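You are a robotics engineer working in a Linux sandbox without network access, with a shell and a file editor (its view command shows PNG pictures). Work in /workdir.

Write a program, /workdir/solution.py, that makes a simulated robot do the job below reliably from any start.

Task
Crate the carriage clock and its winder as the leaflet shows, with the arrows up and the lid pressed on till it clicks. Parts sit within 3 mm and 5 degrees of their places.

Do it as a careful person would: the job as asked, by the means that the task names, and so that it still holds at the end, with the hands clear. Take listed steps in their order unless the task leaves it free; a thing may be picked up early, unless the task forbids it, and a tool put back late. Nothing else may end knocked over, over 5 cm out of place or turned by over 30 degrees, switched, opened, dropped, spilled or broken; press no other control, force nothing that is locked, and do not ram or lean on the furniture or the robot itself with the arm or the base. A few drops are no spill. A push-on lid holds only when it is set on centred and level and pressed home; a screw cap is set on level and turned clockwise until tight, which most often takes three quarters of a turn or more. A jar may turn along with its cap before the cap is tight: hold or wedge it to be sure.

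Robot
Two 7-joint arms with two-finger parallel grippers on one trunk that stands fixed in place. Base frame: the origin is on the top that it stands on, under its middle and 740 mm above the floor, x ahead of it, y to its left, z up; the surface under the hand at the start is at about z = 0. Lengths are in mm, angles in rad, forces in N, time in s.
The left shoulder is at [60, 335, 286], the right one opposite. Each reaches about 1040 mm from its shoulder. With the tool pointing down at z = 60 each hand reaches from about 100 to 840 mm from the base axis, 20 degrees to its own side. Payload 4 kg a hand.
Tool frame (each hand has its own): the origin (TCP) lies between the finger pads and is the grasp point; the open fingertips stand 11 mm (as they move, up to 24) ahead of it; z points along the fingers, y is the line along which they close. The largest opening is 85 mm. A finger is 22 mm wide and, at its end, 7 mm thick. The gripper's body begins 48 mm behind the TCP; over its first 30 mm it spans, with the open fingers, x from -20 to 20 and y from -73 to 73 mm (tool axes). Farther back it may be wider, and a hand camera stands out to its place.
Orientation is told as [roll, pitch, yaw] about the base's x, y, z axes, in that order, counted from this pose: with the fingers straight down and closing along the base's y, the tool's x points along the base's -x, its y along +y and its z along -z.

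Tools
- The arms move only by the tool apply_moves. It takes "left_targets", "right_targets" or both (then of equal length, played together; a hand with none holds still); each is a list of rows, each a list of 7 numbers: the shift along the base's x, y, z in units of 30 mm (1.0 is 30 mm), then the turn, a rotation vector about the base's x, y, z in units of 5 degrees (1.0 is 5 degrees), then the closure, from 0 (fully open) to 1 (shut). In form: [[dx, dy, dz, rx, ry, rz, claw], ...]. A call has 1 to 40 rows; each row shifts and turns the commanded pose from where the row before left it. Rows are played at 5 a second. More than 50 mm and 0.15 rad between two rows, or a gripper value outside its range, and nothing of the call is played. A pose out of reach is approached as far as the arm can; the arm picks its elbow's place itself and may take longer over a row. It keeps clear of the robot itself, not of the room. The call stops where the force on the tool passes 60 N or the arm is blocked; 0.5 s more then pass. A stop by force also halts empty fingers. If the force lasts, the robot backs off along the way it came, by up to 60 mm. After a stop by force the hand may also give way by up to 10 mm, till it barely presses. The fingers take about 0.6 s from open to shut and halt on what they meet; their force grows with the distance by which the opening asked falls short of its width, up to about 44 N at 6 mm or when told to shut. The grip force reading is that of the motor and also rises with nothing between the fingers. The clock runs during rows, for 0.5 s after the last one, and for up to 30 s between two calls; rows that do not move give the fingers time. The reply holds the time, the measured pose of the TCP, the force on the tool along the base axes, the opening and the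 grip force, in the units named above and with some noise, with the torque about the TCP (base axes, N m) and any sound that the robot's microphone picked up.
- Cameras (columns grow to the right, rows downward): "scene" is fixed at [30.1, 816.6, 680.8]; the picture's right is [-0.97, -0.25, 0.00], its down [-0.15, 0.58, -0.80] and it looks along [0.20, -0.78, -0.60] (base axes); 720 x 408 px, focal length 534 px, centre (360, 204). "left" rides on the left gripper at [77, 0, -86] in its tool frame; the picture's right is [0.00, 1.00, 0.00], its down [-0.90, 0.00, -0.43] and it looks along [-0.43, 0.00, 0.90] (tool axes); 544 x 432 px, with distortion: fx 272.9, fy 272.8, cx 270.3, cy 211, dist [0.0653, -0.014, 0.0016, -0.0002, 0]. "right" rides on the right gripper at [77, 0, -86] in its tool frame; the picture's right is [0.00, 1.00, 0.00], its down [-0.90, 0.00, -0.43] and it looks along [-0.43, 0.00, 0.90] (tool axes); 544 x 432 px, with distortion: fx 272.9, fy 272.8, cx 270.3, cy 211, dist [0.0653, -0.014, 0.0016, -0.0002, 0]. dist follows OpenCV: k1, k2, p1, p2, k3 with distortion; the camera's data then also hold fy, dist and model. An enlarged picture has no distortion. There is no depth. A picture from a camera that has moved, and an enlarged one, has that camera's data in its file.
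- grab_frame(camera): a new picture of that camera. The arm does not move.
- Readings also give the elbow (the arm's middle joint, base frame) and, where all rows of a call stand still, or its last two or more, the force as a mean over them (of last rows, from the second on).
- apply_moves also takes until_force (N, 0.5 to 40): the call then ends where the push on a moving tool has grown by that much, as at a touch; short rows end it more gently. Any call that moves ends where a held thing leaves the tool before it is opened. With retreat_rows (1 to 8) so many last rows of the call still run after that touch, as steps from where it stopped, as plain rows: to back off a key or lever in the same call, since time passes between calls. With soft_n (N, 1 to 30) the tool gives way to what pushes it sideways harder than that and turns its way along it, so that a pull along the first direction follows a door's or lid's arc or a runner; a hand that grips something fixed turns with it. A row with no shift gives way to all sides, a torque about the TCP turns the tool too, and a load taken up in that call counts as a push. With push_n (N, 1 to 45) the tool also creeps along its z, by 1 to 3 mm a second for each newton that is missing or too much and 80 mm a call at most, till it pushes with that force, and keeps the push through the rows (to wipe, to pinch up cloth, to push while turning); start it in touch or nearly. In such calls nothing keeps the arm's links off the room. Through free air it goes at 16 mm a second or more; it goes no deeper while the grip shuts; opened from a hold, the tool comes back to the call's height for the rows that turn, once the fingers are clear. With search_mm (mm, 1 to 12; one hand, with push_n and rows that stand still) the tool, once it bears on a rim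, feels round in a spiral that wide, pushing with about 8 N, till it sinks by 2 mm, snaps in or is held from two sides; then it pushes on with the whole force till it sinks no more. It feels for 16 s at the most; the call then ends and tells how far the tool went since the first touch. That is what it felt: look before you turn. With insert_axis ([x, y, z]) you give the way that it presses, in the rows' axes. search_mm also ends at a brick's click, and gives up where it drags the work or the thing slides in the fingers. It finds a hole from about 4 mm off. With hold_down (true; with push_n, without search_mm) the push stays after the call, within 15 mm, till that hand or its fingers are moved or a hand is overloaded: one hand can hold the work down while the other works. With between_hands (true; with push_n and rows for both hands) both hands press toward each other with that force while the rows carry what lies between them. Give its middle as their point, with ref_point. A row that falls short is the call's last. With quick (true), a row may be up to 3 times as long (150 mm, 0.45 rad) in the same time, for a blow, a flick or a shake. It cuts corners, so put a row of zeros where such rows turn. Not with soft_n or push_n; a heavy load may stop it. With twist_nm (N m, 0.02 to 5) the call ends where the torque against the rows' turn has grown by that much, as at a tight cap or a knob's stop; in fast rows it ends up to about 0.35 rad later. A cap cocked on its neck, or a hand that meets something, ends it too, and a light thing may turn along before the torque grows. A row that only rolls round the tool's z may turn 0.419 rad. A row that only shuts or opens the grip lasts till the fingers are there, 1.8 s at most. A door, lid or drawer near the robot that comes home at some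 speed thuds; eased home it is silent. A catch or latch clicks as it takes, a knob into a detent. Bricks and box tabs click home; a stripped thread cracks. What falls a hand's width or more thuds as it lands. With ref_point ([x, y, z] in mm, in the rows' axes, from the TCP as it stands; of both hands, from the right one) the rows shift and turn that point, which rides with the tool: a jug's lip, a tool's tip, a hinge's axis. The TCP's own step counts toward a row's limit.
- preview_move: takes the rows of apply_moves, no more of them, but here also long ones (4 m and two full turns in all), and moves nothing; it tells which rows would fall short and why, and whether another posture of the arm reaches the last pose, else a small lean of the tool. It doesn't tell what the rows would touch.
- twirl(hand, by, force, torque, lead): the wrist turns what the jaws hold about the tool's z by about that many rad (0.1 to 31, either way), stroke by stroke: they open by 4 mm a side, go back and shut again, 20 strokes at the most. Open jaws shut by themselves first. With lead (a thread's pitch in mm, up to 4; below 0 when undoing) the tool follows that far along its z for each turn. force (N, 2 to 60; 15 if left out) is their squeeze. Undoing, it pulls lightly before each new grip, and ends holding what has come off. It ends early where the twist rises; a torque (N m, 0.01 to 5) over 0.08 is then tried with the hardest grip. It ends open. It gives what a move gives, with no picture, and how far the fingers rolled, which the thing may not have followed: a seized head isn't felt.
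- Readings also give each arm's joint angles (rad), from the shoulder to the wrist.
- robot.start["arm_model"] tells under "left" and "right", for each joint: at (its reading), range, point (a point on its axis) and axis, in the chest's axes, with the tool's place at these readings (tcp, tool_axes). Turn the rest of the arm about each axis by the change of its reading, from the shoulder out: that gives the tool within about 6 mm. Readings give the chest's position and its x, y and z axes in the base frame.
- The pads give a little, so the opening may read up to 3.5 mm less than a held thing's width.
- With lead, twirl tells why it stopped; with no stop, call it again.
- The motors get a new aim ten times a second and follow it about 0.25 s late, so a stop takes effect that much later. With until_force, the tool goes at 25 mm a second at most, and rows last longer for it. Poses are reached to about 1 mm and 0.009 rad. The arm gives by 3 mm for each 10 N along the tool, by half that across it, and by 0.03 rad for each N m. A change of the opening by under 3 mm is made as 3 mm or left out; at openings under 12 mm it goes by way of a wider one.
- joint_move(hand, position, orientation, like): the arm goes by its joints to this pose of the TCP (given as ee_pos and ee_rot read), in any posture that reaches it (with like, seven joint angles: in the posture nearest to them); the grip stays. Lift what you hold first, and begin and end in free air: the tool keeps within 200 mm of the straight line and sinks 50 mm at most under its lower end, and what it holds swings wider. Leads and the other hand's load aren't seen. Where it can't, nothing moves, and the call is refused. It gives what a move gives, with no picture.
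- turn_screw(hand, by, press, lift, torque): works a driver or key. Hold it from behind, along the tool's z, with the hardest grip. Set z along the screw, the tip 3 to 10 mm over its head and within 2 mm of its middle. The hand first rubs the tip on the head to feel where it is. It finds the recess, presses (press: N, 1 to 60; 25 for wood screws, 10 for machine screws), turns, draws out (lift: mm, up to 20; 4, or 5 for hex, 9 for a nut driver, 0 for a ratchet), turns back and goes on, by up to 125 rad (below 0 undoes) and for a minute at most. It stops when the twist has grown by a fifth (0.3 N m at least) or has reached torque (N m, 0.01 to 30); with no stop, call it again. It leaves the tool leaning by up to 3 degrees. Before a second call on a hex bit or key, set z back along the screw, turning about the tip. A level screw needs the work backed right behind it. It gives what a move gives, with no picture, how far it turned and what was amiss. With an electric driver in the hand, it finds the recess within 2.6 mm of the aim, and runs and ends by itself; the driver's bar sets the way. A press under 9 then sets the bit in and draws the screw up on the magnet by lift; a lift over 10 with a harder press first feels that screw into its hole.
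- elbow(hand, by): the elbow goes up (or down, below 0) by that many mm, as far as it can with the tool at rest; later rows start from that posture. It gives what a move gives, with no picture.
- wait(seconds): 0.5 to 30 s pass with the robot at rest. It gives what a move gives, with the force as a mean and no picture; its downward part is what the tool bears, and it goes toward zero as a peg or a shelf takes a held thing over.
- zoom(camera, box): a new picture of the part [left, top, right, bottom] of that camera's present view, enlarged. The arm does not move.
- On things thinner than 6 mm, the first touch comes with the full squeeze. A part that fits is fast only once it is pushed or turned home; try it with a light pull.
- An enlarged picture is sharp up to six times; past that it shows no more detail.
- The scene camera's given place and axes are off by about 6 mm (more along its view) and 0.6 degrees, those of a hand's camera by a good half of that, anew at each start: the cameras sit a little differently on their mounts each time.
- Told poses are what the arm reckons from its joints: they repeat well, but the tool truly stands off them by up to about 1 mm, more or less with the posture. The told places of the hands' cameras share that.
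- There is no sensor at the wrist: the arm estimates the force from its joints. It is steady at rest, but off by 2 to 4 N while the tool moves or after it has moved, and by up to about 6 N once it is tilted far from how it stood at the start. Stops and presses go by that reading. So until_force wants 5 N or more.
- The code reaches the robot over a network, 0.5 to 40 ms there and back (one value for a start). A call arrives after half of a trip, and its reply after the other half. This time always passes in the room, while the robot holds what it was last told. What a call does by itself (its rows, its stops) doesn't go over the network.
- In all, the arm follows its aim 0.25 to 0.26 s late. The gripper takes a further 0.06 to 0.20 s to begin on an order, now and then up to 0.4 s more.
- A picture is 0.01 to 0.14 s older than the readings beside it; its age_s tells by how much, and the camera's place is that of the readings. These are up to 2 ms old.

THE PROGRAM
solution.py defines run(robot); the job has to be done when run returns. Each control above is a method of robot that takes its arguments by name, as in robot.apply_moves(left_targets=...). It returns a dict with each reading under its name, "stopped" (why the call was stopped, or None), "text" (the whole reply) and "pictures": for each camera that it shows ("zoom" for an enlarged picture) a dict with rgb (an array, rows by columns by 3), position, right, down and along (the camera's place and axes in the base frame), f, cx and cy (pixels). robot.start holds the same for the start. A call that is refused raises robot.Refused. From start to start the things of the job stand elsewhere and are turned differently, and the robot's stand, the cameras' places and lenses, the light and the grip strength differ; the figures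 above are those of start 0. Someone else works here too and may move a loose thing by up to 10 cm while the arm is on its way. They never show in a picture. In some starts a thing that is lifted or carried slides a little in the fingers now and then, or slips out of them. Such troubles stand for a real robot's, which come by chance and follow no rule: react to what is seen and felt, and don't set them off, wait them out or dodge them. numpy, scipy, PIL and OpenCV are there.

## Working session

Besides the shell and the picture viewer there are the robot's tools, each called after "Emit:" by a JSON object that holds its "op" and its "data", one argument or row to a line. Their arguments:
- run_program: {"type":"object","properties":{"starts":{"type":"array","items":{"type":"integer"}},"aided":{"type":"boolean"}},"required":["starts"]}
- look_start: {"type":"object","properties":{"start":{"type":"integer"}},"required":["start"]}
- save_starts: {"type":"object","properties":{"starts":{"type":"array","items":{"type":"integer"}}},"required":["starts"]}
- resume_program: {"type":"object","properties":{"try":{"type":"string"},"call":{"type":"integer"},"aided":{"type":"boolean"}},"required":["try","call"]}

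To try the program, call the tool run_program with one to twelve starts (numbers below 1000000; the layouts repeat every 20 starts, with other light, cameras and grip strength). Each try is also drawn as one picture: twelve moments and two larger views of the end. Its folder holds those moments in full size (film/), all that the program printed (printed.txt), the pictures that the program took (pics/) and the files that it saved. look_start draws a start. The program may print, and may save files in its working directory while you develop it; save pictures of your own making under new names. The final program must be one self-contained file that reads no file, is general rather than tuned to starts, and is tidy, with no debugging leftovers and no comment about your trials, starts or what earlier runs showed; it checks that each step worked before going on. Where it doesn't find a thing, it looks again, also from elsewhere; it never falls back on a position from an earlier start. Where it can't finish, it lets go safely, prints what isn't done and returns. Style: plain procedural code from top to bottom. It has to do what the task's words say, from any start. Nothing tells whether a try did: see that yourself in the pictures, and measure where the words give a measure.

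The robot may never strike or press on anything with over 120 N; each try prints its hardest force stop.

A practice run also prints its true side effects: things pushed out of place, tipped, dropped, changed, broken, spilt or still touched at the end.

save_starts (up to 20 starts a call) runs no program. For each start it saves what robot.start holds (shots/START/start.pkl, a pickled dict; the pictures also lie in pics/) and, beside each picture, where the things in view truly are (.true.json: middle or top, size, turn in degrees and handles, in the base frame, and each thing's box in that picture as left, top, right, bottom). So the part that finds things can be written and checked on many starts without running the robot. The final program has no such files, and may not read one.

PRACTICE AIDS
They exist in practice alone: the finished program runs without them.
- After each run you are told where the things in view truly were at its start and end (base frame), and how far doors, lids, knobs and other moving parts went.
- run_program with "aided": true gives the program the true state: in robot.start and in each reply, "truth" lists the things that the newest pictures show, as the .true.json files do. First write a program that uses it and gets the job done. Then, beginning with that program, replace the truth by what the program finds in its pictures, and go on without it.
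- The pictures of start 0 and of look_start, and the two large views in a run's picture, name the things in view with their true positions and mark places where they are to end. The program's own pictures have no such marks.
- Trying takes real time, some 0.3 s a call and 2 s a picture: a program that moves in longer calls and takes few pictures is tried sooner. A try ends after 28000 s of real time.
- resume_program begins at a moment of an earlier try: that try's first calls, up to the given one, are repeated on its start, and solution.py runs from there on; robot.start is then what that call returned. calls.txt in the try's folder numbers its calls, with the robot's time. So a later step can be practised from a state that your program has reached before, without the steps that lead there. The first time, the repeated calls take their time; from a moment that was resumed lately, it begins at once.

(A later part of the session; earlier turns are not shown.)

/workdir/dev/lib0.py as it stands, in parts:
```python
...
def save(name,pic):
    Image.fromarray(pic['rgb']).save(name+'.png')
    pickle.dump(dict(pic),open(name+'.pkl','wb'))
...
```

Emit:
{"op": "run_program", "data": {
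  "starts": [58,50,53,48,64,52,55,56],
  "aided": true
}}

```text
start 58: the program ran to its end; ended at 830 s after 614 calls; force stops 0; side effects: none; picture: runs/035_start58/film.png
truly, at the start (base frame, mm): foam bed middle [340.0, 390.0, 29.0], turned -90.0 degrees; carriage clock middle [435.0, 681.0, 20.0], turned -154.0 degrees; clock winder middle [250.0, 525.0, 43.0], turned -90.0 degrees; foam cap middle [212.0, 239.0, 26.0], turned -111.0 degrees; corner post middle [435.0, 350.0, 78.0], turned -90.0 degrees; corner post middle [435.0, 415.0, 78.0], turned -90.0 degrees; corner post middle [435.0, 480.0, 78.0], turned -90.0 degrees; corner post middle [435.0, 545.0, 78.0], turned -90.0 degrees; long panel middle [450.0, -30.0, 61.0], turned -90.0 degrees; short panel middle [450.0, -175.0, 61.0], turned -90.0 degrees; long panel middle [395.0, -30.0, 61.0], turned -90.0 degrees; short panel middle [395.0, -175.0, 61.0], turned -90.0 degrees; crate lid middle [213.0, -148.0, 31.0], turned -46.0 degrees; crate base middle [335.0, 180.0, 37.0], turned -90.0 degrees; crate job board middle [335.0, 180.0, 15.0], turned -90.0 degrees; crate leaflet middle [613.0, 168.0, 133.0], turned -89.0 degrees
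truly, at the end (base frame, mm): foam bed middle [336.0, 180.0, 69.0], turned -90.0 degrees; carriage clock middle [336.0, 179.0, 100.0], turned -90.0 degrees; clock winder middle [337.0, 133.0, 89.0], turned -90.0 degrees; foam cap middle [336.0, 180.0, 135.0], turned -90.0 degrees; corner post middle [378.0, 108.0, 90.0], turned -90.0 degrees; corner post middle [378.0, 252.0, 90.0], turned -90.0 degrees; corner post middle [292.0, 108.0, 90.0], turned -180.0 degrees; corner post middle [292.0, 252.0, 90.0], turned 180.0 degrees; long panel middle [292.0, 181.0, 101.0], turned -90.0 degrees; long panel middle [378.0, 179.0, 101.0], turned -90.0 degrees; short panel middle [336.0, 251.0, 101.0], turned 0.0 degrees; crate lid middle [335.0, 180.0, 158.0], turned -90.0 degrees; orange t-shirt middle [321.0, -421.0, 32.0], its own corners (two of the hem, then the upper outer ends) [[236.0, -435.0, 2.0], [313.0, -417.0, 1.0], [369.0, -519.0, 1.0], [264.0, -347.0, 1.0]], the middle of its top edge [411.0, -449.0, 2.0], 20% lying open; towel middle [322.0, 836.0, 21.0], its own corners [[286.0, 809.0, 3.0], [372.0, 731.0, 3.0], [351.0, 992.0, 5.0], [188.0, 837.0, 4.0]], 30% lying open
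The clock is crated and the lid is on.
bed:p winder:p clock:l clock:l clock:p cap:p p1:p p2:p p3:p p4:p far:p near:p left:p right:l right:p lid:p t 830 pics 197 cpu 46

start 50: the program ran to its end; ended at 637 s after 484 calls; force stops 0; side effects: none; picture: runs/035_start50/film.png
truly, at the start (base frame, mm): foam bed middle [360.0, 407.0, 29.0], turned 110.0 degrees; carriage clock middle [386.0, 520.0, 50.0], turned 104.0 degrees; clock winder middle [250.0, 525.0, 43.0], turned -90.0 degrees; foam cap middle [192.0, 369.0, 26.0], turned -102.0 degrees; corner post middle [435.0, 350.0, 78.0], turned -90.0 degrees; corner post middle [435.0, 415.0, 78.0], turned -90.0 degrees; corner post middle [435.0, 480.0, 78.0], turned -90.0 degrees; corner post middle [435.0, 545.0, 78.0], turned -90.0 degrees; long panel middle [450.0, -30.0, 61.0], turned -90.0 degrees; short panel middle [450.0, -175.0, 61.0], turned -90.0 degrees; long panel middle [395.0, -30.0, 61.0], turned -90.0 degrees; short panel middle [395.0, -175.0, 61.0], turned -90.0 degrees; crate lid middle [215.0, -144.0, 31.0], turned 48.0 degrees; crate base middle [335.0, 180.0, 37.0], turned -90.0 degrees; crate job board middle [335.0, 180.0, 15.0], turned -90.0 degrees; crate leaflet middle [615.0, 180.0, 133.0], turned -90.0 degrees
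truly, at the end (base frame, mm): foam bed middle [335.0, 180.0, 69.0], turned -90.0 degrees; carriage clock middle [334.0, 181.0, 100.0], turned -90.0 degrees; clock winder middle [335.0, 133.0, 89.0], turned -90.0 degrees; foam cap middle [334.0, 182.0, 135.0], turned -90.0 degrees; corner post middle [378.0, 108.0, 90.0], turned -90.0 degrees; corner post middle [378.0, 252.0, 90.0], turned -90.0 degrees; corner post middle [292.0, 108.0, 90.0], turned -180.0 degrees; corner post middle [292.0, 252.0, 90.0], turned 180.0 degrees; long panel middle [293.0, 180.0, 101.0], turned -90.0 degrees; long panel middle [378.0, 180.0, 101.0], turned -90.0 degrees; crate lid middle [335.0, 180.0, 158.0], turned 90.0 degrees; orange t-shirt middle [321.0, -421.0, 32.0], its own corners (two of the hem, then the upper outer ends) [[236.0, -435.0, 2.0], [313.0, -417.0, 1.0], [369.0, -519.0, 1.0], [264.0, -347.0, 1.0]], the middle of its top edge [411.0, -449.0, 2.0], 20% lying open; towel middle [322.0, 836.0, 21.0], its own corners [[286.0, 809.0, 3.0], [372.0, 731.0, 3.0], [351.0, 992.0, 5.0], [188.0, 837.0, 4.0]], 30% lying open
The clock is crated and the lid is on.
bed:p winder:p clock:p cap:p p1:p p2:p p3:p p4:p far:p near:p left:p right:p lid:p t 637 pics 157 cpu 31

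start 53: the program ran to its end; ended at 672 s after 484 calls; force stops 0; side effects: none; picture: runs/035_start53/film.png
truly, at the start (base frame, mm): foam bed middle [459.0, 39.0, 29.0], turned 89.0 degrees; carriage clock middle [388.0, 240.0, 50.0], turned 90.0 degrees; clock winder middle [250.0, 325.0, 43.0], turned -90.0 degrees; foam cap middle [160.0, -2.0, 20.0], turned 90.0 degrees; corner post middle [435.0, 150.0, 78.0], turned -90.0 degrees; corner post middle [435.0, 215.0, 78.0], turned -90.0 degrees; corner post middle [435.0, 280.0, 78.0], turned -90.0 degrees; corner post middle [435.0, 345.0, 78.0], turned -90.0 degrees; long panel middle [450.0, -230.0, 61.0], turned -90.0 degrees; short panel middle [450.0, -375.0, 61.0], turned -90.0 degrees; long panel middle [395.0, -230.0, 61.0], turned -90.0 degrees; short panel middle [395.0, -375.0, 61.0], turned -90.0 degrees; crate lid middle [257.0, -328.0, 31.0], turned -42.0 degrees; crate leaflet middle [615.0, -20.0, 133.0], turned -90.0 degrees; crate base middle [335.0, -20.0, 37.0], turned -90.0 degrees; orange t-shirt middle [321.0, -621.0, 32.0], its own corners (two of the hem, then the upper outer ends) [[236.0, -635.0, 2.0], [313.0, -617.0, 1.0], [369.0, -719.0, 1.0], [264.0, -547.0, 1.0]], the middle of its top edge [411.0, -649.0, 2.0], 20% lying open
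truly, at the end (base frame, mm): foam bed middle [335.0, -20.0, 69.0], turned -90.0 degrees; carriage clock middle [335.0, -19.0, 100.0], turned -89.0 degrees; corner post middle [378.0, -92.0, 90.0], turned -90.0 degrees; corner post middle [378.0, 52.0, 90.0], turned -90.0 degrees; corner post middle [292.0, -92.0, 90.0], turned 180.0 degrees; corner post middle [292.0, 52.0, 90.0], turned -180.0 degrees; long panel middle [292.0, -20.0, 101.0], turned -90.0 degrees; long panel middle [378.0, -20.0, 101.0], turned -90.0 degrees; short panel middle [334.0, 52.0, 101.0], turned 0.0 degrees; crate lid middle [335.0, -20.0, 158.0], turned -90.0 degrees; orange t-shirt middle [321.0, -621.0, 32.0], its own corners (two of the hem, then the upper outer ends) [[236.0, -635.0, 2.0], [313.0, -617.0, 1.0], [369.0, -719.0, 1.0], [264.0, -547.0, 1.0]], the middle of its top edge [411.0, -649.0, 2.0], 20% lying open; towel middle [322.0, 636.0, 21.0], its own corners [[286.0, 609.0, 3.0], [372.0, 531.0, 3.0], [351.0, 792.0, 5.0], [188.0, 637.0, 4.0]], 30% lying open
The clock is crated and the lid is on.
bed:p winder:p clock:p cap:p p1:p p2:p p3:p p4:p far:p near:p left:p right:p lid:p t 672 pics 156 cpu 33

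start 48: the program ran to its end; ended at 638 s after 472 calls; force stops 0; side effects: none; picture: runs/035_start48/film.png
truly, at the start (base frame, mm): foam bed middle [329.0, 259.0, 29.0], turned 93.0 degrees; carriage clock middle [307.0, 450.0, 50.0], turned 103.0 degrees; clock winder middle [250.0, 425.0, 43.0], turned -90.0 degrees; foam cap middle [169.0, 233.0, 23.0], turned -146.0 degrees; corner post middle [435.0, 250.0, 78.0], turned -90.0 degrees; corner post middle [435.0, 315.0, 78.0], turned -90.0 degrees; corner post middle [435.0, 380.0, 78.0], turned -90.0 degrees; corner post middle [435.0, 445.0, 78.0], turned -90.0 degrees; long panel middle [450.0, -130.0, 61.0], turned -90.0 degrees; short panel middle [450.0, -275.0, 61.0], turned -90.0 degrees; long panel middle [395.0, -130.0, 61.0], turned -90.0 degrees; short panel middle [395.0, -275.0, 61.0], turned -90.0 degrees; crate lid middle [219.0, -193.0, 31.0], turned -174.0 degrees; crate leaflet middle [614.0, 4.0, 133.0], turned -90.0 degrees; crate base middle [335.0, 80.0, 37.0], turned -90.0 degrees; crate job board middle [335.0, 80.0, 15.0], turned -90.0 degrees
truly, at the end (base frame, mm): foam bed middle [335.0, 80.0, 69.0], turned -89.0 degrees; carriage clock middle [335.0, 81.0, 100.0], turned -89.0 degrees; clock winder middle [336.0, 33.0, 89.0], turned -90.0 degrees; foam cap middle [335.0, 82.0, 135.0], turned -89.0 degrees; corner post middle [378.0, 8.0, 90.0], turned -90.0 degrees; corner post middle [377.0, 152.0, 90.0], turned -90.0 degrees; corner post middle [292.0, 8.0, 90.0], turned -180.0 degrees; corner post middle [291.0, 152.0, 90.0], turned -180.0 degrees; long panel middle [450.0, -160.0, 61.0], turned -91.0 degrees; short panel middle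 [450.0, -275.0, 61.0], turned -90.0 degrees; long panel middle [378.0, 81.0, 101.0], turned -90.0 degrees; short panel middle [395.0, -275.0, 61.0], turned -90.0 degrees; crate lid middle [219.0, -193.0, 31.0], turned -174.0 degrees; orange t-shirt middle [321.0, -520.0, 32.0], its own corners (two of the hem, then the upper outer ends) [[236.0, -535.0, 2.0], [313.0, -517.0, 1.0], [369.0, -619.0, 1.0], [264.0, -447.0, 1.0]], the middle of its top edge [411.0, -548.0, 2.0], 20% lying open; towel middle [322.0, 736.0, 21.0], its own corners [[286.0, 709.0, 3.0], [371.0, 631.0, 3.0], [350.0, 893.0, 5.0], [188.0, 737.0, 4.0]], 30% lying open
Not done, not in place: near panel, left panel, right panel, lid
bed:p winder:p clock:p cap:p p1:p p2:p p3:p p4:p far:p near:l t 638 pics 162 cpu 43

start 64: the program ran to its end; ended at 615 s after 467 calls; force stops 0; side effects: none; picture: runs/035_start64/film.png
truly, at the start (base frame, mm): foam bed middle [340.0, 290.0, 29.0], turned -90.0 degrees; carriage clock middle [334.0, 393.0, 50.0], turned 157.0 degrees; clock winder middle [250.0, 425.0, 43.0], turned -90.0 degrees; foam cap middle [208.0, 203.0, 26.0], turned -97.0 degrees; corner post middle [435.0, 250.0, 78.0], turned -90.0 degrees; corner post middle [435.0, 315.0, 78.0], turned -90.0 degrees; corner post middle [435.0, 380.0, 78.0], turned -90.0 degrees; corner post middle [435.0, 445.0, 78.0], turned -90.0 degrees; long panel middle [450.0, -130.0, 61.0], turned -90.0 degrees; short panel middle [450.0, -275.0, 61.0], turned -90.0 degrees; long panel middle [395.0, -130.0, 61.0], turned -90.0 degrees; short panel middle [395.0, -275.0, 61.0], turned -90.0 degrees; crate lid middle [281.0, -294.0, 31.0], turned -86.0 degrees; crate base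 middle [335.0, 80.0, 37.0], turned -90.0 degrees; crate job board middle [335.0, 80.0, 15.0], turned -90.0 degrees; crate leaflet middle [608.0, 88.0, 133.0], turned -89.0 degrees
truly, at the end (base frame, mm): foam bed middle [334.0, 81.0, 69.0], turned -90.0 degrees; carriage clock middle [335.0, 80.0, 100.0], turned -90.0 degrees; clock winder middle [335.0, 34.0, 89.0], turned -90.0 degrees; foam cap middle [335.0, 81.0, 135.0], turned -90.0 degrees; corner post middle [378.0, 8.0, 90.0], turned -90.0 degrees; corner post middle [378.0, 152.0, 90.0], turned -90.0 degrees; corner post middle [292.0, 8.0, 90.0], turned -180.0 degrees; corner post middle [292.0, 152.0, 90.0], turned 180.0 degrees; long panel middle [292.0, 80.0, 101.0], turned -90.0 degrees; short panel middle [334.0, 8.0, 101.0], turned 0.0 degrees; long panel middle [378.0, 80.0, 101.0], turned -90.0 degrees; short panel middle [336.0, 151.0, 101.0], turned 0.0 degrees; crate lid middle [335.0, 80.0, 158.0], turned -90.0 degrees; orange t-shirt middle [321.0, -520.0, 32.0], its own corners (two of the hem, then the upper outer ends) [[236.0, -535.0, 2.0], [313.0, -517.0, 1.0], [369.0, -619.0, 1.0], [264.0, -447.0, 1.0]], the middle of its top edge [411.0, -548.0, 2.0], 20% lying open; towel middle [322.0, 736.0, 21.0], its own corners [[286.0, 709.0, 3.0], [371.0, 631.0, 3.0], [350.0, 893.0, 5.0], [188.0, 737.0, 4.0]], 30% lying open
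The clock is crated and the lid is on.
bed:p winder:p clock:p cap:p p1:p p2:p p3:p p4:p far:p near:p left:p right:p lid:p t 615 pics 153 cpu 22

start 52: the program ran to its end; ended at 672 s after 480 calls; force stops 0; side effects: none; picture: runs/035_start52/film.png
truly, at the start (base frame, mm): foam bed middle [329.0, 155.0, 29.0], turned 150.0 degrees; carriage clock middle [389.0, 397.0, 50.0], turned 5.0 degrees; clock winder middle [250.0, 325.0, 43.0], turned -90.0 degrees; foam cap middle [184.0, 188.0, 26.0], turned 16.0 degrees; corner post middle [435.0, 150.0, 78.0], turned -90.0 degrees; corner post middle [435.0, 215.0, 78.0], turned -90.0 degrees; corner post middle [435.0, 280.0, 78.0], turned -90.0 degrees; corner post middle [435.0, 345.0, 78.0], turned -90.0 degrees; long panel middle [450.0, -230.0, 61.0], turned -90.0 degrees; short panel middle [450.0, -375.0, 61.0], turned -90.0 degrees; long panel middle [395.0, -230.0, 61.0], turned -90.0 degrees; short panel middle [395.0, -375.0, 61.0], turned -90.0 degrees; crate lid middle [268.0, -306.0, 31.0], turned -168.0 degrees; crate base middle [335.0, -20.0, 37.0], turned -90.0 degrees; crate job board middle [335.0, -20.0, 15.0], turned -90.0 degrees; crate leaflet middle [615.0, -20.0, 133.0], turned -90.0 degrees
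truly, at the end (base frame, mm): foam bed middle [335.0, -20.0, 69.0], turned -89.0 degrees; carriage clock middle [335.0, -20.0, 100.0], turned -89.0 degrees; clock winder middle [336.0, -67.0, 89.0], turned -90.0 degrees; foam cap middle [336.0, -21.0, 135.0], turned -89.0 degrees; corner post middle [378.0, -92.0, 90.0], turned -90.0 degrees; corner post middle [378.0, 52.0, 90.0], turned -90.0 degrees; corner post middle [292.0, -92.0, 90.0], turned -90.0 degrees; corner post middle [292.0, 52.0, 90.0], turned -90.0 degrees; long panel middle [292.0, -20.0, 101.0], turned -90.0 degrees; short panel middle [336.0, -91.0, 101.0], turned 0.0 degrees; long panel middle [378.0, -20.0, 101.0], turned -90.0 degrees; crate lid middle [335.0, -20.0, 158.0], turned -90.0 degrees; orange t-shirt middle [321.0, -621.0, 32.0], its own corners (two of the hem, then the upper outer ends) [[236.0, -635.0, 2.0], [313.0, -617.0, 1.0], [369.0, -719.0, 1.0], [264.0, -547.0, 1.0]], the middle of its top edge [411.0, -649.0, 2.0], 20% lying open; towel middle [322.0, 636.0, 21.0], its own corners [[286.0, 609.0, 3.0], [372.0, 531.0, 3.0], [351.0, 792.0, 5.0], [188.0, 637.0, 4.0]], 30% lying open
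The clock is crated and the lid is on.
bed:p winder:p clock:p cap:p p1:p p2:p p3:p p4:p far:p near:p left:p right:p lid:p t 672 pics 156 cpu 28

start 55: the program ran to its end; ended at 651 s after 493 calls; force stops 0; side effects: none; picture: runs/035_start55/film.png
truly, at the start (base frame, mm): foam bed middle [340.0, -110.0, 29.0], turned -90.0 degrees; carriage clock middle [305.0, 4.0, 50.0], turned 21.0 degrees; clock winder middle [250.0, 25.0, 43.0], turned -90.0 degrees; foam cap middle [142.0, -122.0, 19.0], turned 175.0 degrees; corner post middle [435.0, -150.0, 78.0], turned -90.0 degrees; corner post middle [435.0, -85.0, 78.0], turned -90.0 degrees; corner post middle [435.0, -20.0, 78.0], turned -90.0 degrees; corner post middle [435.0, 45.0, 78.0], turned -90.0 degrees; long panel middle [450.0, -530.0, 61.0], turned -90.0 degrees; short panel middle [450.0, -675.0, 61.0], turned -90.0 degrees; long panel middle [395.0, -530.0, 61.0], turned -90.0 degrees; short panel middle [395.0, -675.0, 61.0], turned -90.0 degrees; crate lid middle [195.0, -577.0, 31.0], turned 75.0 degrees; crate base middle [335.0, -320.0, 37.0], turned -90.0 degrees; crate job board middle [335.0, -320.0, 15.0], turned -90.0 degrees; crate leaflet middle [606.0, -300.0, 133.0], turned -89.0 degrees
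truly, at the end (base frame, mm): foam bed middle [336.0, -321.0, 69.0], turned -90.0 degrees; carriage clock middle [336.0, -322.0, 100.0], turned -89.0 degrees; clock winder middle [336.0, -368.0, 89.0], turned -90.0 degrees; corner post middle [378.0, -392.0, 90.0], turned 180.0 degrees; corner post middle [378.0, -248.0, 90.0], turned -90.0 degrees; corner post middle [292.0, -392.0, 90.0], turned -180.0 degrees; corner post middle [292.0, -248.0, 90.0], turned -90.0 degrees; long panel middle [292.0, -320.0, 101.0], turned -90.0 degrees; short panel middle [336.0, -248.0, 101.0], turned 0.0 degrees; crate lid middle [335.0, -320.0, 158.0], turned 90.0 degrees; towel middle [322.0, 336.0, 21.0], its own corners [[286.0, 309.0, 3.0], [372.0, 231.0, 3.0], [351.0, 492.0, 5.0], [188.0, 337.0, 4.0]], 30% lying open; crate base middle [335.0, -320.0, 37.0], turned -90.0 degrees; crate job board middle [335.0, -320.0, 15.0], turned -90.0 degrees
The clock is crated and the lid is on.
bed:l bed:p winder:p clock:p cap:p p1:p p2:p p3:p p4:p far:p near:p left:p right:p lid:p t 651 pics 160 cpu 28

start 56: the program ran to its end; ended at 613 s after 481 calls; force stops 0; side effects: none; picture: runs/035_start56/film.png
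truly, at the start (base frame, mm): foam bed middle [314.0, 161.0, 29.0], turned -17.0 degrees; carriage clock middle [487.0, 286.0, 50.0], turned -112.0 degrees; clock winder middle [250.0, 325.0, 43.0], turned -90.0 degrees; foam cap middle [185.0, -97.0, 26.0], turned -155.0 degrees; corner post middle [435.0, 150.0, 78.0], turned -90.0 degrees; corner post middle [435.0, 215.0, 78.0], turned -90.0 degrees; corner post middle [435.0, 280.0, 78.0], turned -90.0 degrees; corner post middle [435.0, 345.0, 78.0], turned -90.0 degrees; long panel middle [450.0, -230.0, 61.0], turned -90.0 degrees; short panel middle [450.0, -375.0, 61.0], turned -90.0 degrees; long panel middle [395.0, -230.0, 61.0], turned -90.0 degrees; short panel middle [395.0, -375.0, 61.0], turned -90.0 degrees; crate lid middle [230.0, -304.0, 31.0], turned 175.0 degrees; crate base middle [335.0, -20.0, 37.0], turned -90.0 degrees; crate job board middle [335.0, -20.0, 15.0], turned -90.0 degrees; crate leaflet middle [613.0, -1.0, 133.0], turned -90.0 degrees
truly, at the end (base frame, mm): foam bed middle [335.0, -20.0, 69.0], turned -90.0 degrees; carriage clock middle [335.0, -21.0, 100.0], turned -90.0 degrees; clock winder middle [334.0, -67.0, 89.0], turned -90.0 degrees; foam cap middle [335.0, -20.0, 135.0], turned -90.0 degrees; corner post middle [378.0, -92.0, 90.0], turned -90.0 degrees; corner post middle [378.0, 52.0, 90.0], turned -90.0 degrees; corner post middle [292.0, -92.0, 90.0], turned 180.0 degrees; corner post middle [292.0, 52.0, 90.0], turned 180.0 degrees; long panel middle [292.0, -20.0, 101.0], turned -90.0 degrees; long panel middle [378.0, -20.0, 101.0], turned -90.0 degrees; short panel middle [335.0, 52.0, 101.0], turned 0.0 degrees; crate lid middle [335.0,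 -20.0, 158.0], turned -90.0 degrees; orange t-shirt middle [321.0, -621.0, 32.0], its own corners (two of the hem, then the upper outer ends) [[236.0, -635.0, 2.0], [313.0, -617.0, 1.0], [369.0, -719.0, 1.0], [264.0, -547.0, 1.0]], the middle of its top edge [411.0, -649.0, 2.0], 20% lying open; towel middle [322.0, 636.0, 21.0], its own corners [[286.0, 609.0, 3.0], [372.0, 531.0, 3.0], [351.0, 792.0, 5.0], [188.0, 637.0, 4.0]], 30% lying open
The clock is crated and the lid is on.
bed:p winder:p clock:p cap:p p1:p p2:p p3:p p4:p far:p near:p left:p right:p lid:p t 613 pics 155 cpu 26
```

```bash
cd /workdir; dev/odd 035; dev/lg 035_start48 "far panel ==>" 40
```

```text
035_start48 bed:p winder:p clock:p cap:p p1:p p2:p p3:p p4:p far:p near:l t 638 pics 162 cpu 43
[366 474] apply l [ -4.3 -43.4 213.1] F [-1.9, 3.3, 3.8] o 4.8 {'until_force': 14} STOP ["stopped in row 15 (left hand): the force on the tool changed
[366 474] slides_in -> False 
[369 476] refit #128 see_load v[117, 118] UNSEEN sup [0.46, 0.55, 0.6, 0.67] n 40 d [0. 0.] [ -1.6 -43.4 205.8 0.2 -0.3 0.2] 
[373 480] refit #132 see_load v[119, 120] UNSEEN sup [0.49, 0.49, 0.54, 0.6] n 41 d [0. 0.] [211.4 115.1 95.3 -0.3 -0.2 0.1] 
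[381 487] apply l [215.1 115.8 126.8] F [-2.1, 0.6, -2.0] o 4.8 {'until_force': 8} STOP ["stopped in row 4 (left hand): the force on the tool changed 
[382 489] apply l [215.5 116. 126.6] F [-2.3, 1.1, -0.4] o 4.8 {'until_force': 8} STOP ["stopped in row 7 (left hand): the force on the tool changed b
[389 501] refit #140 inspect v[123, 124] UNSEEN sup [0.23, 0.37, 0.58, 0.43] n 261 d [0. 0.] [214. 116.3 82.4 0. -0.3 -0.1] 
[389 501] inspect -> False 
[392 505] inspect -> False 1.1s
[421 549] inspect -> False 
[451 606] inspect -> False 1.1s
035_start50 bed:p winder:p clock:p cap:p p1:p p2:p p3:p p4:p far:p near:p left:p right:p lid:p t 637 pics 157 cpu 31
[56 100] apply l [32.3 -1.4 94.1] F [-0.2, -0.8, 2.6] o 54.0 {'until_force': 8} STOP ['stopped in row 10 (left hand): the held thing left the tool; 
035_start52 bed:p winder:p clock:p cap:p p1:p p2:p p3:p p4:p far:p near:p left:p right:p lid:p t 672 pics 156 cpu 28
[180 289] apply r [ 72.8 43.9 168.2] F [1.3, 0.8, -1.2] o 19.9 {'until_force': 8} STOP ["stopped in row 11 (right hand): the force on the tool changed
[181 289] slides_in -> False 
035_start53 bed:p winder:p clock:p cap:p p1:p p2:p p3:p p4:p far:p near:p left:p right:p lid:p t 672 pics 156 cpu 33
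035_start55 bed:l bed:p winder:p clock:p cap:p p1:p p2:p p3:p p4:p far:p near:p left:p right:p lid:p t 651 pics 160 cpu 28
[32 52] refit #4 see_part v[13] UNSEEN sup [0.0, 0.02, 0.24, 0.41] n 152 d [0. 0.] [-210.2 5.3 28.7 -0.3 0.2 -0.2] 
[62 96] apply l [-31.4 0.4 94.6] F [-0.5, -0.7, 3.6] o 54.3 {'until_force': 8} STOP ['stopped in row 6 (left hand): the held thing left the tool; 
035_start56 bed:p winder:p clock:p cap:p p1:p p2:p p3:p p4:p far:p near:p left:p right:p lid:p t 613 pics 155 cpu 26
035_start58 bed:p winder:p clock:l clock:l clock:p cap:p p1:p p2:p p3:p p4:p far:p near:p left:p right:l right:p lid:p t 830 pics 197 cpu 46
[511 682] apply l [ 72.9 -1.4 246.3] F [-0.6, -0.4, 2.3] o 4.8 {'until_force': 8} STOP ["stopped in row 13 (left hand): the force on the tool changed 
[513 682] slides_in -> False 
[522 692] apply l [ 72.9 -2.5 245.4] F [-0.6, -0.7, 1.3] o 4.8 {'until_force': 8} STOP ["stopped in row 10 (left hand): the force on the tool changed 
[524 692] slides_in -> False 
[527 693] refit #160 see_load v[168, 169] UNSEEN sup [0.64, 0.69, 0.69, 0.69] n 147 d [0. 0.] [ 71.7 1. 210.6 0.3 -0.7 90. ] 
[537 706] apply l [352.9 115.8 127.1] F [0.4, -0.7, 0.9] o 4.8 {'until_force': 8} STOP ["stopped in row 5 (left hand): the force on the tool changed b
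035_start64 bed:p winder:p clock:p cap:p p1:p p2:p p3:p p4:p far:p near:p left:p right:p lid:p t 615 pics 153 cpu 22
[332 441] move_part far panel ==> placed 
[332 441] plan near panel n 24 final True left w 5 o 27.0 slant 0/0 goal [0 -43 101 0 0 0.] 
[337 443] fit #119 see_site v[104, 105, 106] sup 0.94 n 410 d [2.03 0.14] [1.89 -0.37 -0.62 0.04 -0.05 0.13] 
[339 446] refit #120 see_part v[107] sup [1.0] n 37 d [1 0.3] [210.8 115.3 60.4 -0.2 -0 0.1] 
[345 451] refit #121 see_part v[108] sup [1.0] n 74 d [0.4 0.3] [211.1 115.2 60.6 -0.1 0.2 0.2] 
[350 456] refit #122 see_load v[109, 110] sup [0.96] n 109 d [0.2 0.3] [210.9 115.4 107.6 -0.5 -0.1 0.1] 
[350 456] pick -> True 
[354 460] refit #125 see_load v[111, 112] sup [0.82, 0.71, 0.98] n 46 d [6.4 4.6] [-4.7 -43.5 209.6 -0.2 4.7 0.2] 
[360 468] lower to 189.4 F [-1 0.9 -0.1] o 4.8 part [2.1 -43.5 189 0 0.1 0.2] 
[362 468] refit #126 see_load v[113, 114] sup [1.0] n 45 d [0.1 0.1] [2.2 -43.6 189 0 0.1 0.1] 
[363 470] lower to 183.4 F [-0.3 -0.3 4.2] o 4.8 part [2.4 -43 186.1 0.1 -0.4 0.1] 
[365 470] refit #127 see_load v[115, 116] sup [0.98] n 45 d [0.2 0.1] [2.5 -43 186.3 0.1 -0.5 0.] 
[366 474] apply l [-4.3 -43.4 213.1] F [-1.9, 3.3, 3.8] o 4.8 {'until_force': 14} STOP ["stopped in row 15 (left hand): the force on the tool changed by as much as was asked; the commanded p
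[366 474] lower to 115.4 F [-1.9 3.3 3.8] o 4.8 part [-2.9 -43 150.8 0.2 -0.5 0.2] 
[366 474] slides_in -> False 
[369 476] refit #128 see_load v[117, 118] UNSEEN sup [0.46, 0.55, 0.6, 0.67] n 40 d [0 0.] [-1.6 -43.4 205.8 0.2 -0.3 0.2] 
[373 480] refit #132 see_load v[119, 120] UNSEEN sup [0.49, 0.49, 0.54, 0.6] n 41 d [0 0.] [211.4 115.1 95.3 -0.3 -0.2 0.1] 
[375 480] refit #139 see_load v[121, 122] sup [0.49, 0.48, 0.53, 0.76] n 114 d [25.4 22.4] [225.7 115.5 116.2 0.1 -22.6 -0.2] 
[381 487] apply l [215.1 115.8 126.8] F [-2.1, 0.6, -2.0] o 4.8 {'until_force': 8} STOP ["stopped in row 4 (left hand): the force on the tool changed by as much as was asked; the commanded p
[381 487] lower to 66.4 F [-2.1 0.6 -2.] o 4.8 part [213.7 116.1 82.6 0 -0.4 -0.1] 
[382 489] apply l [215.5 116 126.6] F [-2.3, 1.1, -0.4] o 4.8 {'until_force': 8} STOP ["stopped in row 7 (left hand): the force on the tool changed by as much as was asked; the commanded pos
[382 489] lower to 58.4 F [-2.3 1.1 -0.4] o 4.8 part [214 116.3 82.4 0 -0.3 -0.1] 
[384 492] move_part near panel ==> lost 1.3s
[389 501] refit #140 inspect v[123, 124] UNSEEN sup [0.23, 0.37, 0.58, 0.43] n 261 d [0 0.] [214 116.3 82.4 0 -0.3 -0.1] 
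[389 501] inspect -> False 
[392 505] search (134, 5, 94) v[125, 126] 0.00 [240.81 159.24 14.5 88.81 0.82 -0.05] 
[392 505] inspect -> False 1.1s
[395 511] search (134, 5, 94) v[127] 0.00 [184.37 197.79 24.85 98.37 -1.32 -0.01] 
[397 514] search (134, 5, 94) v[128] 0.18 [229.76 162.44 23.43 84.07 9.81 13.46] 
[399 517] search (134, 5, 94) v[129] 0.00 [239.12 105.22 27.47 84.98 5.8 -179.63] 
[402 521] search (134, 5, 94) v[130] 0.00 [-308.58 97.47 32.25 107.1 -3.51 0.13] 
[404 524] search (134, 5, 94) v[131] 0.00 [598.93 -13.21 9.89 91.49 6.38 -69.93] 
[406 526] search (134, 5, 94) v[132] 0.00 [242.8 -467.1 9.23 97.35 -0.62 -179.51] 
[408 529] search (134, 5, 94) v[133] 0.00 [-29.66 -584.99 11.6 97.82 -2.25 176.33] 
[410 532] search (134, 5, 94) v[134] 0.00 [-629.29 12.5 10.47 96.61 -2.03 28.14] 
[412 534] search (134, 5, 94) v[135] 0.00 [-526.49 -472.1 5.28 91.95 2.5 -177.56] 
[414 537] search (134, 5, 94) v[136] 0.00 [-619.23 14.02 14.48 89.88 -8.6 30.61] 
[416 540] search (134, 5, 94) v[137] 0.00 [-669.54 -12.48 5.08 85.39 -1.16 -149.69] 
[421 549] search (134, 5, 94) v[138, 139] 0.00 [243.25 112.16 32.93 100.5 1.51 -179.33] 
[421 549] inspect -> False 
```

```bash
cd /workdir; dev/vs 035_start48 4 F122 F125 F127 117 118 119 120 121 122; python - <<'E'
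from PIL import Image
i=Image.open('/tmp/m1.png'); i.resize((i.width*3//4,i.height*3//4)).save('/tmp/m1.png')
E
dev/lg 035_start48 "v.109, 110" 24 1
```

```text
[350 456] refit #122 see_load v[109, 110] sup [0.96] n 109 d [0.2 0.3] [210.9 115.4 107.6 -0.5 -0.1 0.1] 
[350 456] pick -> True 
[351 458] joint l [199.3 -96.6 274.2] F [-0.5, 0.2, -1.1] o 4.8 
[352 460] joint l [-0.4 -43.5 272.] F [-1.2, 0.0, 0.0] o 4.8 
[354 460] refit #125 see_load v[111, 112] sup [0.82, 0.71, 0.98] n 46 d [6.4 4.6] [-4.7 -43.5 209.6 -0.2 4.7 0.2] 
[355 461] apply l [0.6 -42.8 266.2] F [-0.2, 1.2, 0.0] o 4.8 
[356 462] apply l [1.6 -44.7 265.] F [-1.5, -0.3, -0.1] o 4.8 
[357 463] apply l [0.7 -43.2 265.2] F [-0.2, 0.8, -0.1] o 4.8 
[358 464] apply l [0.5 -43.3 265.8] F [-0.3, 1.1, 0.3] o 4.8 
[359 465] apply l [1.5 -44.2 265.7] F [-0.1, 0.7, -0.2] o 4.8 
[360 468] apply l [1.4 -43.8 251.5] F [-1.0, 0.9, -0.1] o 4.8 {'until_force': 8} 
[360 468] lower to 189.4 F [-1 0.9 -0.1] o 4.8 part [2.1 -43.5 189 0 0.1 0.2] 
[362 468] refit #126 see_load v[113, 114] sup [1.0] n 45 d [0.1 0.1] [2.2 -43.6 189 0 0.1 0.1] 
[363 470] apply l [1.1 -43.3 248.6] F [-0.3, -0.3, 4.2] o 4.8 {'until_force': 8} 
[363 470] lower to 183.4 F [-0.3 -0.3 4.2] o 4.8 part [2.4 -43 186.1 0.1 -0.4 0.1] 
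[365 470] refit #127 see_load v[115, 116] sup [0.98] n 45 d [0.2 0.1] [2.5 -43 186.3 0.1 -0.5 0.] 
[366 474] apply l [-4.3 -43.4 213.1] F [-1.9, 3.3, 3.8] o 4.8 {'until_force': 14} STOP ["stopped in row 15 (left hand): the force on the tool changed by as much as was asked; the commanded p
[366 474] lower to 115.4 F [-1.9 3.3 3.8] o 4.8 part [-2.9 -43 150.8 0.2 -0.5 0.2] 
[366 474] slides_in -> False 
[367 476] apply l [-2.8 -43.8 268.1] F [-0.9, 1.6, -1.1] o 4.8 
[369 476] refit #128 see_load v[117, 118] UNSEEN sup [0.46, 0.55, 0.6, 0.67] n 40 d [0 0.] [-1.6 -43.4 205.8 0.2 -0.3 0.2] 
[370 478] joint l [129.4 -52.1 303.3] F [-2.1, 0.9, -0.2] o 4.8 
[371 480] joint l [210.3 115.3 157.6] F [0.0, 0.5, 1.4] o 4.8 
[373 480] refit #132 see_load v[119, 120] UNSEEN sup [0.49, 0.49, 0.54, 0.6] n 41 d [0 0.] [211.4 115.1 95.3 -0.3 -0.2 0.1] 
```

View /tmp/m1.png

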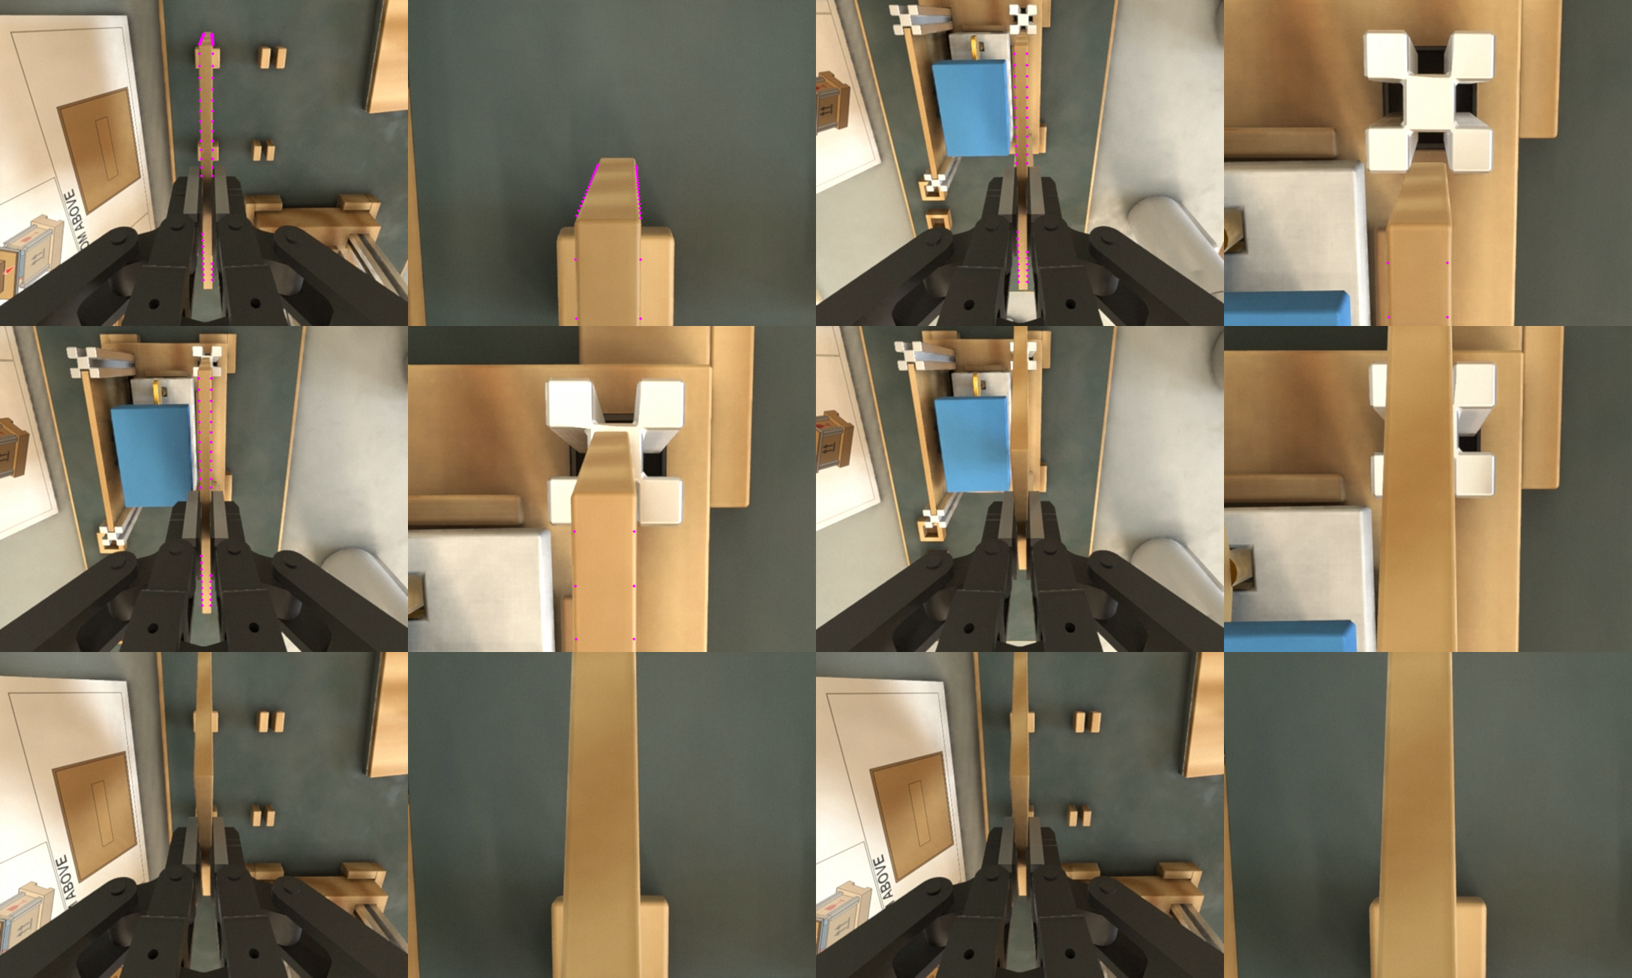

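```bash
cd /workdir; dev/lg 035_start58 "plan right panel" 34 | cut -c1-140; dev/lg 035_start52 "plan post 1" 16 | cut -c1-140
```

```text
[484 650] plan right panel n 30 final True left w 5 o 27.0 slant 0/0 goal [72 -0 101 0 0 90.] 
[489 653] fit #143 see_site v[153, 154, 155] sup 0.96 n 550 d [0.45 0.09] [0.45 0.02 -0.02 0.02 -0.05 0.06] 
[491 658] refit #144 see_part v[156] sup [0.99] n 124 d [0.7 0.3] [354.7 115.6 61.1 -0 0.2 0.2] 
[497 664] refit #145 see_part v[157] sup [0.98] n 124 d [0.4 0.1] [354.8 115.3 61.1 -0 0.1 0.2] 
[502 669] refit #146 see_load v[158, 159] sup [0.97] n 149 d [0.3 0.3] [355.5 114.7 107.6 -0.4 0.2 0.6] 
[502 669] pick -> True 
[505 674] refit #148 see_load v[160, 161] sup [0.93, 0.99] n 151 d [3.1 2.3] [71.8 2.7 212.2 0.2 -2.2 89.9] 
[511 682] apply l [72.9 -1.4 246.3] F [-0.6, -0.4, 2.3] o 4.8 {'until_force': 8} STOP ["stopped in row 13 (left hand): the force on the tool
[511 682] lower to 190.0 F [-0.6 -0.4 2.3] o 4.8 part [72.8 -0.3 196.3 -0.1 0.1 90.2] 
[513 682] refit #150 see_load v[162, 163] sup [0.78, 0.89, 0.89] n 147 d [2.2 0.7] [72.7 1.3 197.8 0 -0.6 90.2] 
[513 682] slides_in -> False 
[516 684] refit #153 see_load v[164, 165] sup [0.79, 0.84, 0.83, 0.85] n 147 d [2.5 1.1] [72.1 2.9 211.3 0 -1.8 90.1] 
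[522 692] apply l [72.9 -2.5 245.4] F [-0.6, -0.7, 1.3] o 4.8 {'until_force': 8} STOP ["stopped in row 10 (left hand): the force on the tool
[522 692] lower to 190.0 F [-0.6 -0.7 1.3] o 4.8 part [73 1 198.3 -0.2 -0.2 90.1] 
[524 692] refit #156 see_load v[166, 167] sup [0.75, 0.72, 0.79, 0.75] n 148 d [0.8 0.7] [72.4 1.6 198.5 0.3 -0.6 90.] 
[524 692] slides_in -> False 
[527 693] refit #160 see_load v[168, 169] UNSEEN sup [0.64, 0.69, 0.69, 0.69] n 147 d [0 0.] [71.7 1 210.6 0.3 -0.7 90.] 
[531 698] refit #165 see_load v[170, 171] sup [0.85, 0.94] n 140 d [7.8 5.8] [348.1 115.4 91.3 -0.7 6 0.2] 
[537 706] apply l [352.9 115.8 127.1] F [0.4, -0.7, 0.9] o 4.8 {'until_force': 8} STOP ["stopped in row 5 (left hand): the force on the tool
[537 706] lower to 67.1 F [0.4 -0.7 0.9] o 4.8 part [354.6 116.1 76.1 0.2 0.4 0.4] 
[538 710] lower to 59.1 F [-0.8 -0.3 3.8] o 4.8 part [354.5 116 62.4 0.2 0.4 0.4] 
[540 712] move_part right panel ==> lost 1.4s
[544 722] refit #166 inspect v[172, 173] sup [0.99] n 209 d [1.9 0.5] [355.2 116 60.6 0.2 0.1 0.7] 
[544 722] inspect -> True 
[544 722] plan right panel n 30 final True left w 5 o 27.0 slant 0/0 goal [72 -0 101 0 0 -90.] 
[549 728] fit #167 see_site v[174, 175, 176] sup 0.98 n 548 d [0.25 0.09] [0.09 0.22 0.07 -0.01 -0.04 -0.08] 
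[551 734] refit #168 see_part v[177] sup [1.0] n 124 d [0.5 0.5] [355.5 115.9 61 0.1 -0.3 0.5] 
[557 740] refit #169 see_part v[178] sup [1.0] n 124 d [0.1 0.1] [355.4 116 61 0.1 -0.4 0.5] 
[562 745] refit #170 see_load v[179, 180] sup [1.0] n 149 d [0.4 0.4] [356.1 116.9 104.8 0.4 -0.8 0.5] 
[562 745] pick -> True 
[565 751] refit #171 see_load v[181, 182] sup [0.97] n 148 d [0.2 0.2] [72.3 0 213.8 0.4 0.1 -89.9] 
[571 759] lower to 190.1 F [-0.7 -0.6 0.6] o 4.8 part [72 0.4 189.9 -0 -0.2 -90.4] 
[573 759] refit #172 see_load v[183, 184] sup [0.85, 0.84, 0.75, 0.59] n 132 d [0.7 0.4] [72 1 190.3 0 0.3 -90.4] 
[574 762] lower to 184.1 F [-0.5 -0.7 1.7] o 4.8 part [72.2 1.1 183.4 0 0.3 -90.4] 
[155 256] plan post 1 n 208 final True right w 20 o 42.0 slant 0/0 goal [72 43 89.5 0 0 0.] 
[160 263] fit #57 see_site v[52, 53, 54] sup 0.98 n 289 d [0.7 0.39] [0.12 0.44 -0.54 0.31 0.04 -0.23] 
[162 266] refit #59 see_part v[55] sup [0.9, 0.95] n 156 d [1 0.7] [-169.7 100.3 76.6 0.6 0.2 0.3] 
[168 272] refit #61 see_part v[56] sup [0.9, 0.99] n 154 d [1.2 1.4] [-169.4 100.1 75.4 1.7 0.1 -0.7] 
[172 277] refit #63 see_load v[57] sup [0.9, 0.94] n 136 d [1.3 0.4] [-170 98.5 119.2 0.6 -0.1 0.] 
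[172 277] pick -> True 
[174 280] refit #64 see_load v[58] sup [0.91, 0.91] n 136 d [0.2 0.2] [72.6 43.4 132.2 0.2 -0.1 -0.1] 
[180 289] apply r [72.8 43.9 168.2] F [1.3, 0.8, -1.2] o 19.9 {'until_force': 8} STOP ["stopped in row 11 (right hand): the force on the too
[180 289] lower to 107.1 F [1.3 0.8 -1.2] o 19.9 part [72.6 42.7 109.8 0.4 0.2 -0.2] 
[181 289] refit #67 see_load v[59] sup [0.9, 0.93] n 116 d [1.1 1.] [72.4 43.7 110.4 0.8 0.4 -1.1] 
[181 289] slides_in -> False 
[183 290] refit #68 see_load v[60] sup [0.94, 0.95] n 140 d [0.7 0.6] [72.5 43.3 125.4 0.2 0.4 -1.1] 
[185 293] lower to 107.1 F [0.5 1.6 -0.4] o 19.9 part [72.6 42.9 108 0.4 0 -0.6] 
[186 293] refit #70 see_load v[61] sup [0.91, 0.88] n 120 d [0.8 0.5] [72.6 43.7 108.2 0.9 0 -0.7] 
[187 295] lower to 101.1 F [0.9 1.2 -0.3] o 19.9 part [72.6 43.6 100.4 0.9 -0.1 -0.6] 
[188 295] refit #72 see_load v[62] sup [0.92, 0.92] n 117 d [0.4 0.3] [72.5 44 100.6 1.1 -0 -0.6] 
```

```bash
cd /workdir; dev/vs 035_start58 4 F146 F147 F148 F149 F150 F165; python - <<'E'
from PIL import Image
i=Image.open('/tmp/m1.png'); i.resize((i.width*3//4,i.height*3//4)).save('/tmp/m1.png')
E
grep -h "see_load" runs/03[345]*/log.txt | sed 's/  */ /g; s/\[ /[/g' | awk '{ if (match($0,/ d \[[0-9. ]*\]/)) { s=substr($0,RSTART+4,RLENGTH-5); split(s,a," "); if (a[1]>1.8) print $0 } }' | cut -c1-150
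```

```text
[138 202] refit #47 see_load v[43] sup [0.91, 0.97] n 68 d [2.1 3.2] [-382.1 -0. 78. -86.9 0.3 -91. ] 
[187 264] refit #59 see_load v[58] sup [0.9, 0.92, 0.93] n 136 d [2.2 0.8] [-168.4 98.5 122.1 0.7 -0.2 -0.4] 
[388 497] refit #142 see_load v[126, 127] sup [0.82, 0.85, 0.86, 0.73] n 155 d [7.4 1.5] [-72.2 1.7 206.9 -0.1 -1.3 89.8] 
[398 508] refit #150 see_load v[130, 131] sup [0.87, 0.91, 0.64] n 146 d [2.2 0.7] [-70.4 -1.2 185.3 -0.3 0.9 89.9] 
[383 520] refit #116 see_load v[116, 117] sup [0.9, 0.99] n 135 d [3. 1.2] [0.6 42.8 211.1 -0.1 -1.2 0. ] 
[106 177] refit #39 see_load v[36] sup [0.58, 0.9, 0.85] n 192 d [6. 0.6] [0. 0.4 132.1 0.4 0.1 -0. ] 
[323 423] refit #116 see_load v[100, 101] sup [0.87, 0.91, 0.96] n 126 d [4.8 1.4] [2.3 42.2 184.8 -0.1 -1.6 0.4] 
[354 460] refit #125 see_load v[111, 112] sup [0.82, 0.71, 0.98] n 46 d [6.4 4.6] [-4.7 -43.5 209.6 -0.2 4.7 0.2] 
[375 480] refit #139 see_load v[121, 122] sup [0.49, 0.48, 0.53, 0.76] n 114 d [25.4 22.4] [225.7 115.5 116.2 0.1 -22.6 -0.2] 
[53 96] refit #8 see_load v[18] sup [0.2, 0.98] n 145 d [8.9 2. ] [-0.3 -0.7 83.9 -0.2 -2. 0.1] 
[104 186] refit #37 see_load v[36] sup [0.82, 0.8, 0.86, 0.87] n 192 d [2. 1.3] [-416.8 54.4 95.1 0.8 -0. 95.2] 
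[179 300] refit #61 see_load v[59] sup [0.84, 0.94] n 142 d [2.7 0.8] [-170. 98.8 120.4 0.4 -0.5 -0.8] 
[322 449] refit #121 see_load v[105, 106] sup [0.89, 0.92] n 138 d [2.8 1.6] [1.2 43.8 184.8 -0.2 -1.8 0.2] 
[56 87] refit #14 see_load v[22] sup [0.5, 1.0] n 137 d [5.3 1.1] [-0.1 -0.1 87.4 -0. 1.3 -0.2] 
[63 96] refit #16 see_load v[23] sup [0.72, 1.0] n 137 d [5.4 0.1] [0.3 0.4 68.8 0.2 -0.4 0. ] 
[128 191] refit #42 see_load v[43] sup [0.57, 0.88, 0.87] n 194 d [5.2 1. ] [-0.4 -0.2 132.5 0. 1. -0.4] 
[229 324] refit #76 see_load v[74] sup [0.88, 0.88, 0.94] n 135 d [2. 0.7] [-72.1 42.1 130.3 0.8 0.2 -0.7] 
[67 115] refit #8 see_load v[24] sup [0.57, 0.97] n 173 d [6.4 0.5] [0.1 0.2 86.8 -0.1 -0.6 0.1] 
[427 573] refit #125 see_load v[134, 135] sup [0.92, 0.95] n 146 d [4.3 1.2] [0.5 -43.3 209.4 0. -1. -0.1] 
[505 674] refit #148 see_load v[160, 161] sup [0.93, 0.99] n 151 d [3.1 2.3] [71.8 2.7 212.2 0.2 -2.2 89.9] 
[513 682] refit #150 see_load v[162, 163] sup [0.78, 0.89, 0.89] n 147 d [2.2 0.7] [72.7 1.3 197.8 0. -0.6 90.2] 
[516 684] refit #153 see_load v[164, 165] sup [0.79, 0.84, 0.83, 0.85] n 147 d [2.5 1.1] [72.1 2.9 211.3 0. -1.8 90.1] 
[531 698] refit #165 see_load v[170, 171] sup [0.85, 0.94] n 140 d [7.8 5.8] [348.1 115.4 91.3 -0.7 6. 0.2] 
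[177 258] refit #52 see_load v[56] sup [0.51, 0.62, 0.72, 0.58] n 165 d [9.7 2.2] [-168.7 99.8 110.9 -1.6 -0.1 0.3] 
[179 260] refit #55 see_load v[57] sup [0.65, 0.9, 0.91] n 158 d [4.2 2.3] [71.9 44. 127.3 -2.4 -0.3 -0. ] 
[311 395] refit #95 see_load v[102, 103] sup [0.85, 0.94] n 141 d [4. 2.1] [2. 43.2 186. -0. -1.4 -0.1] 
```

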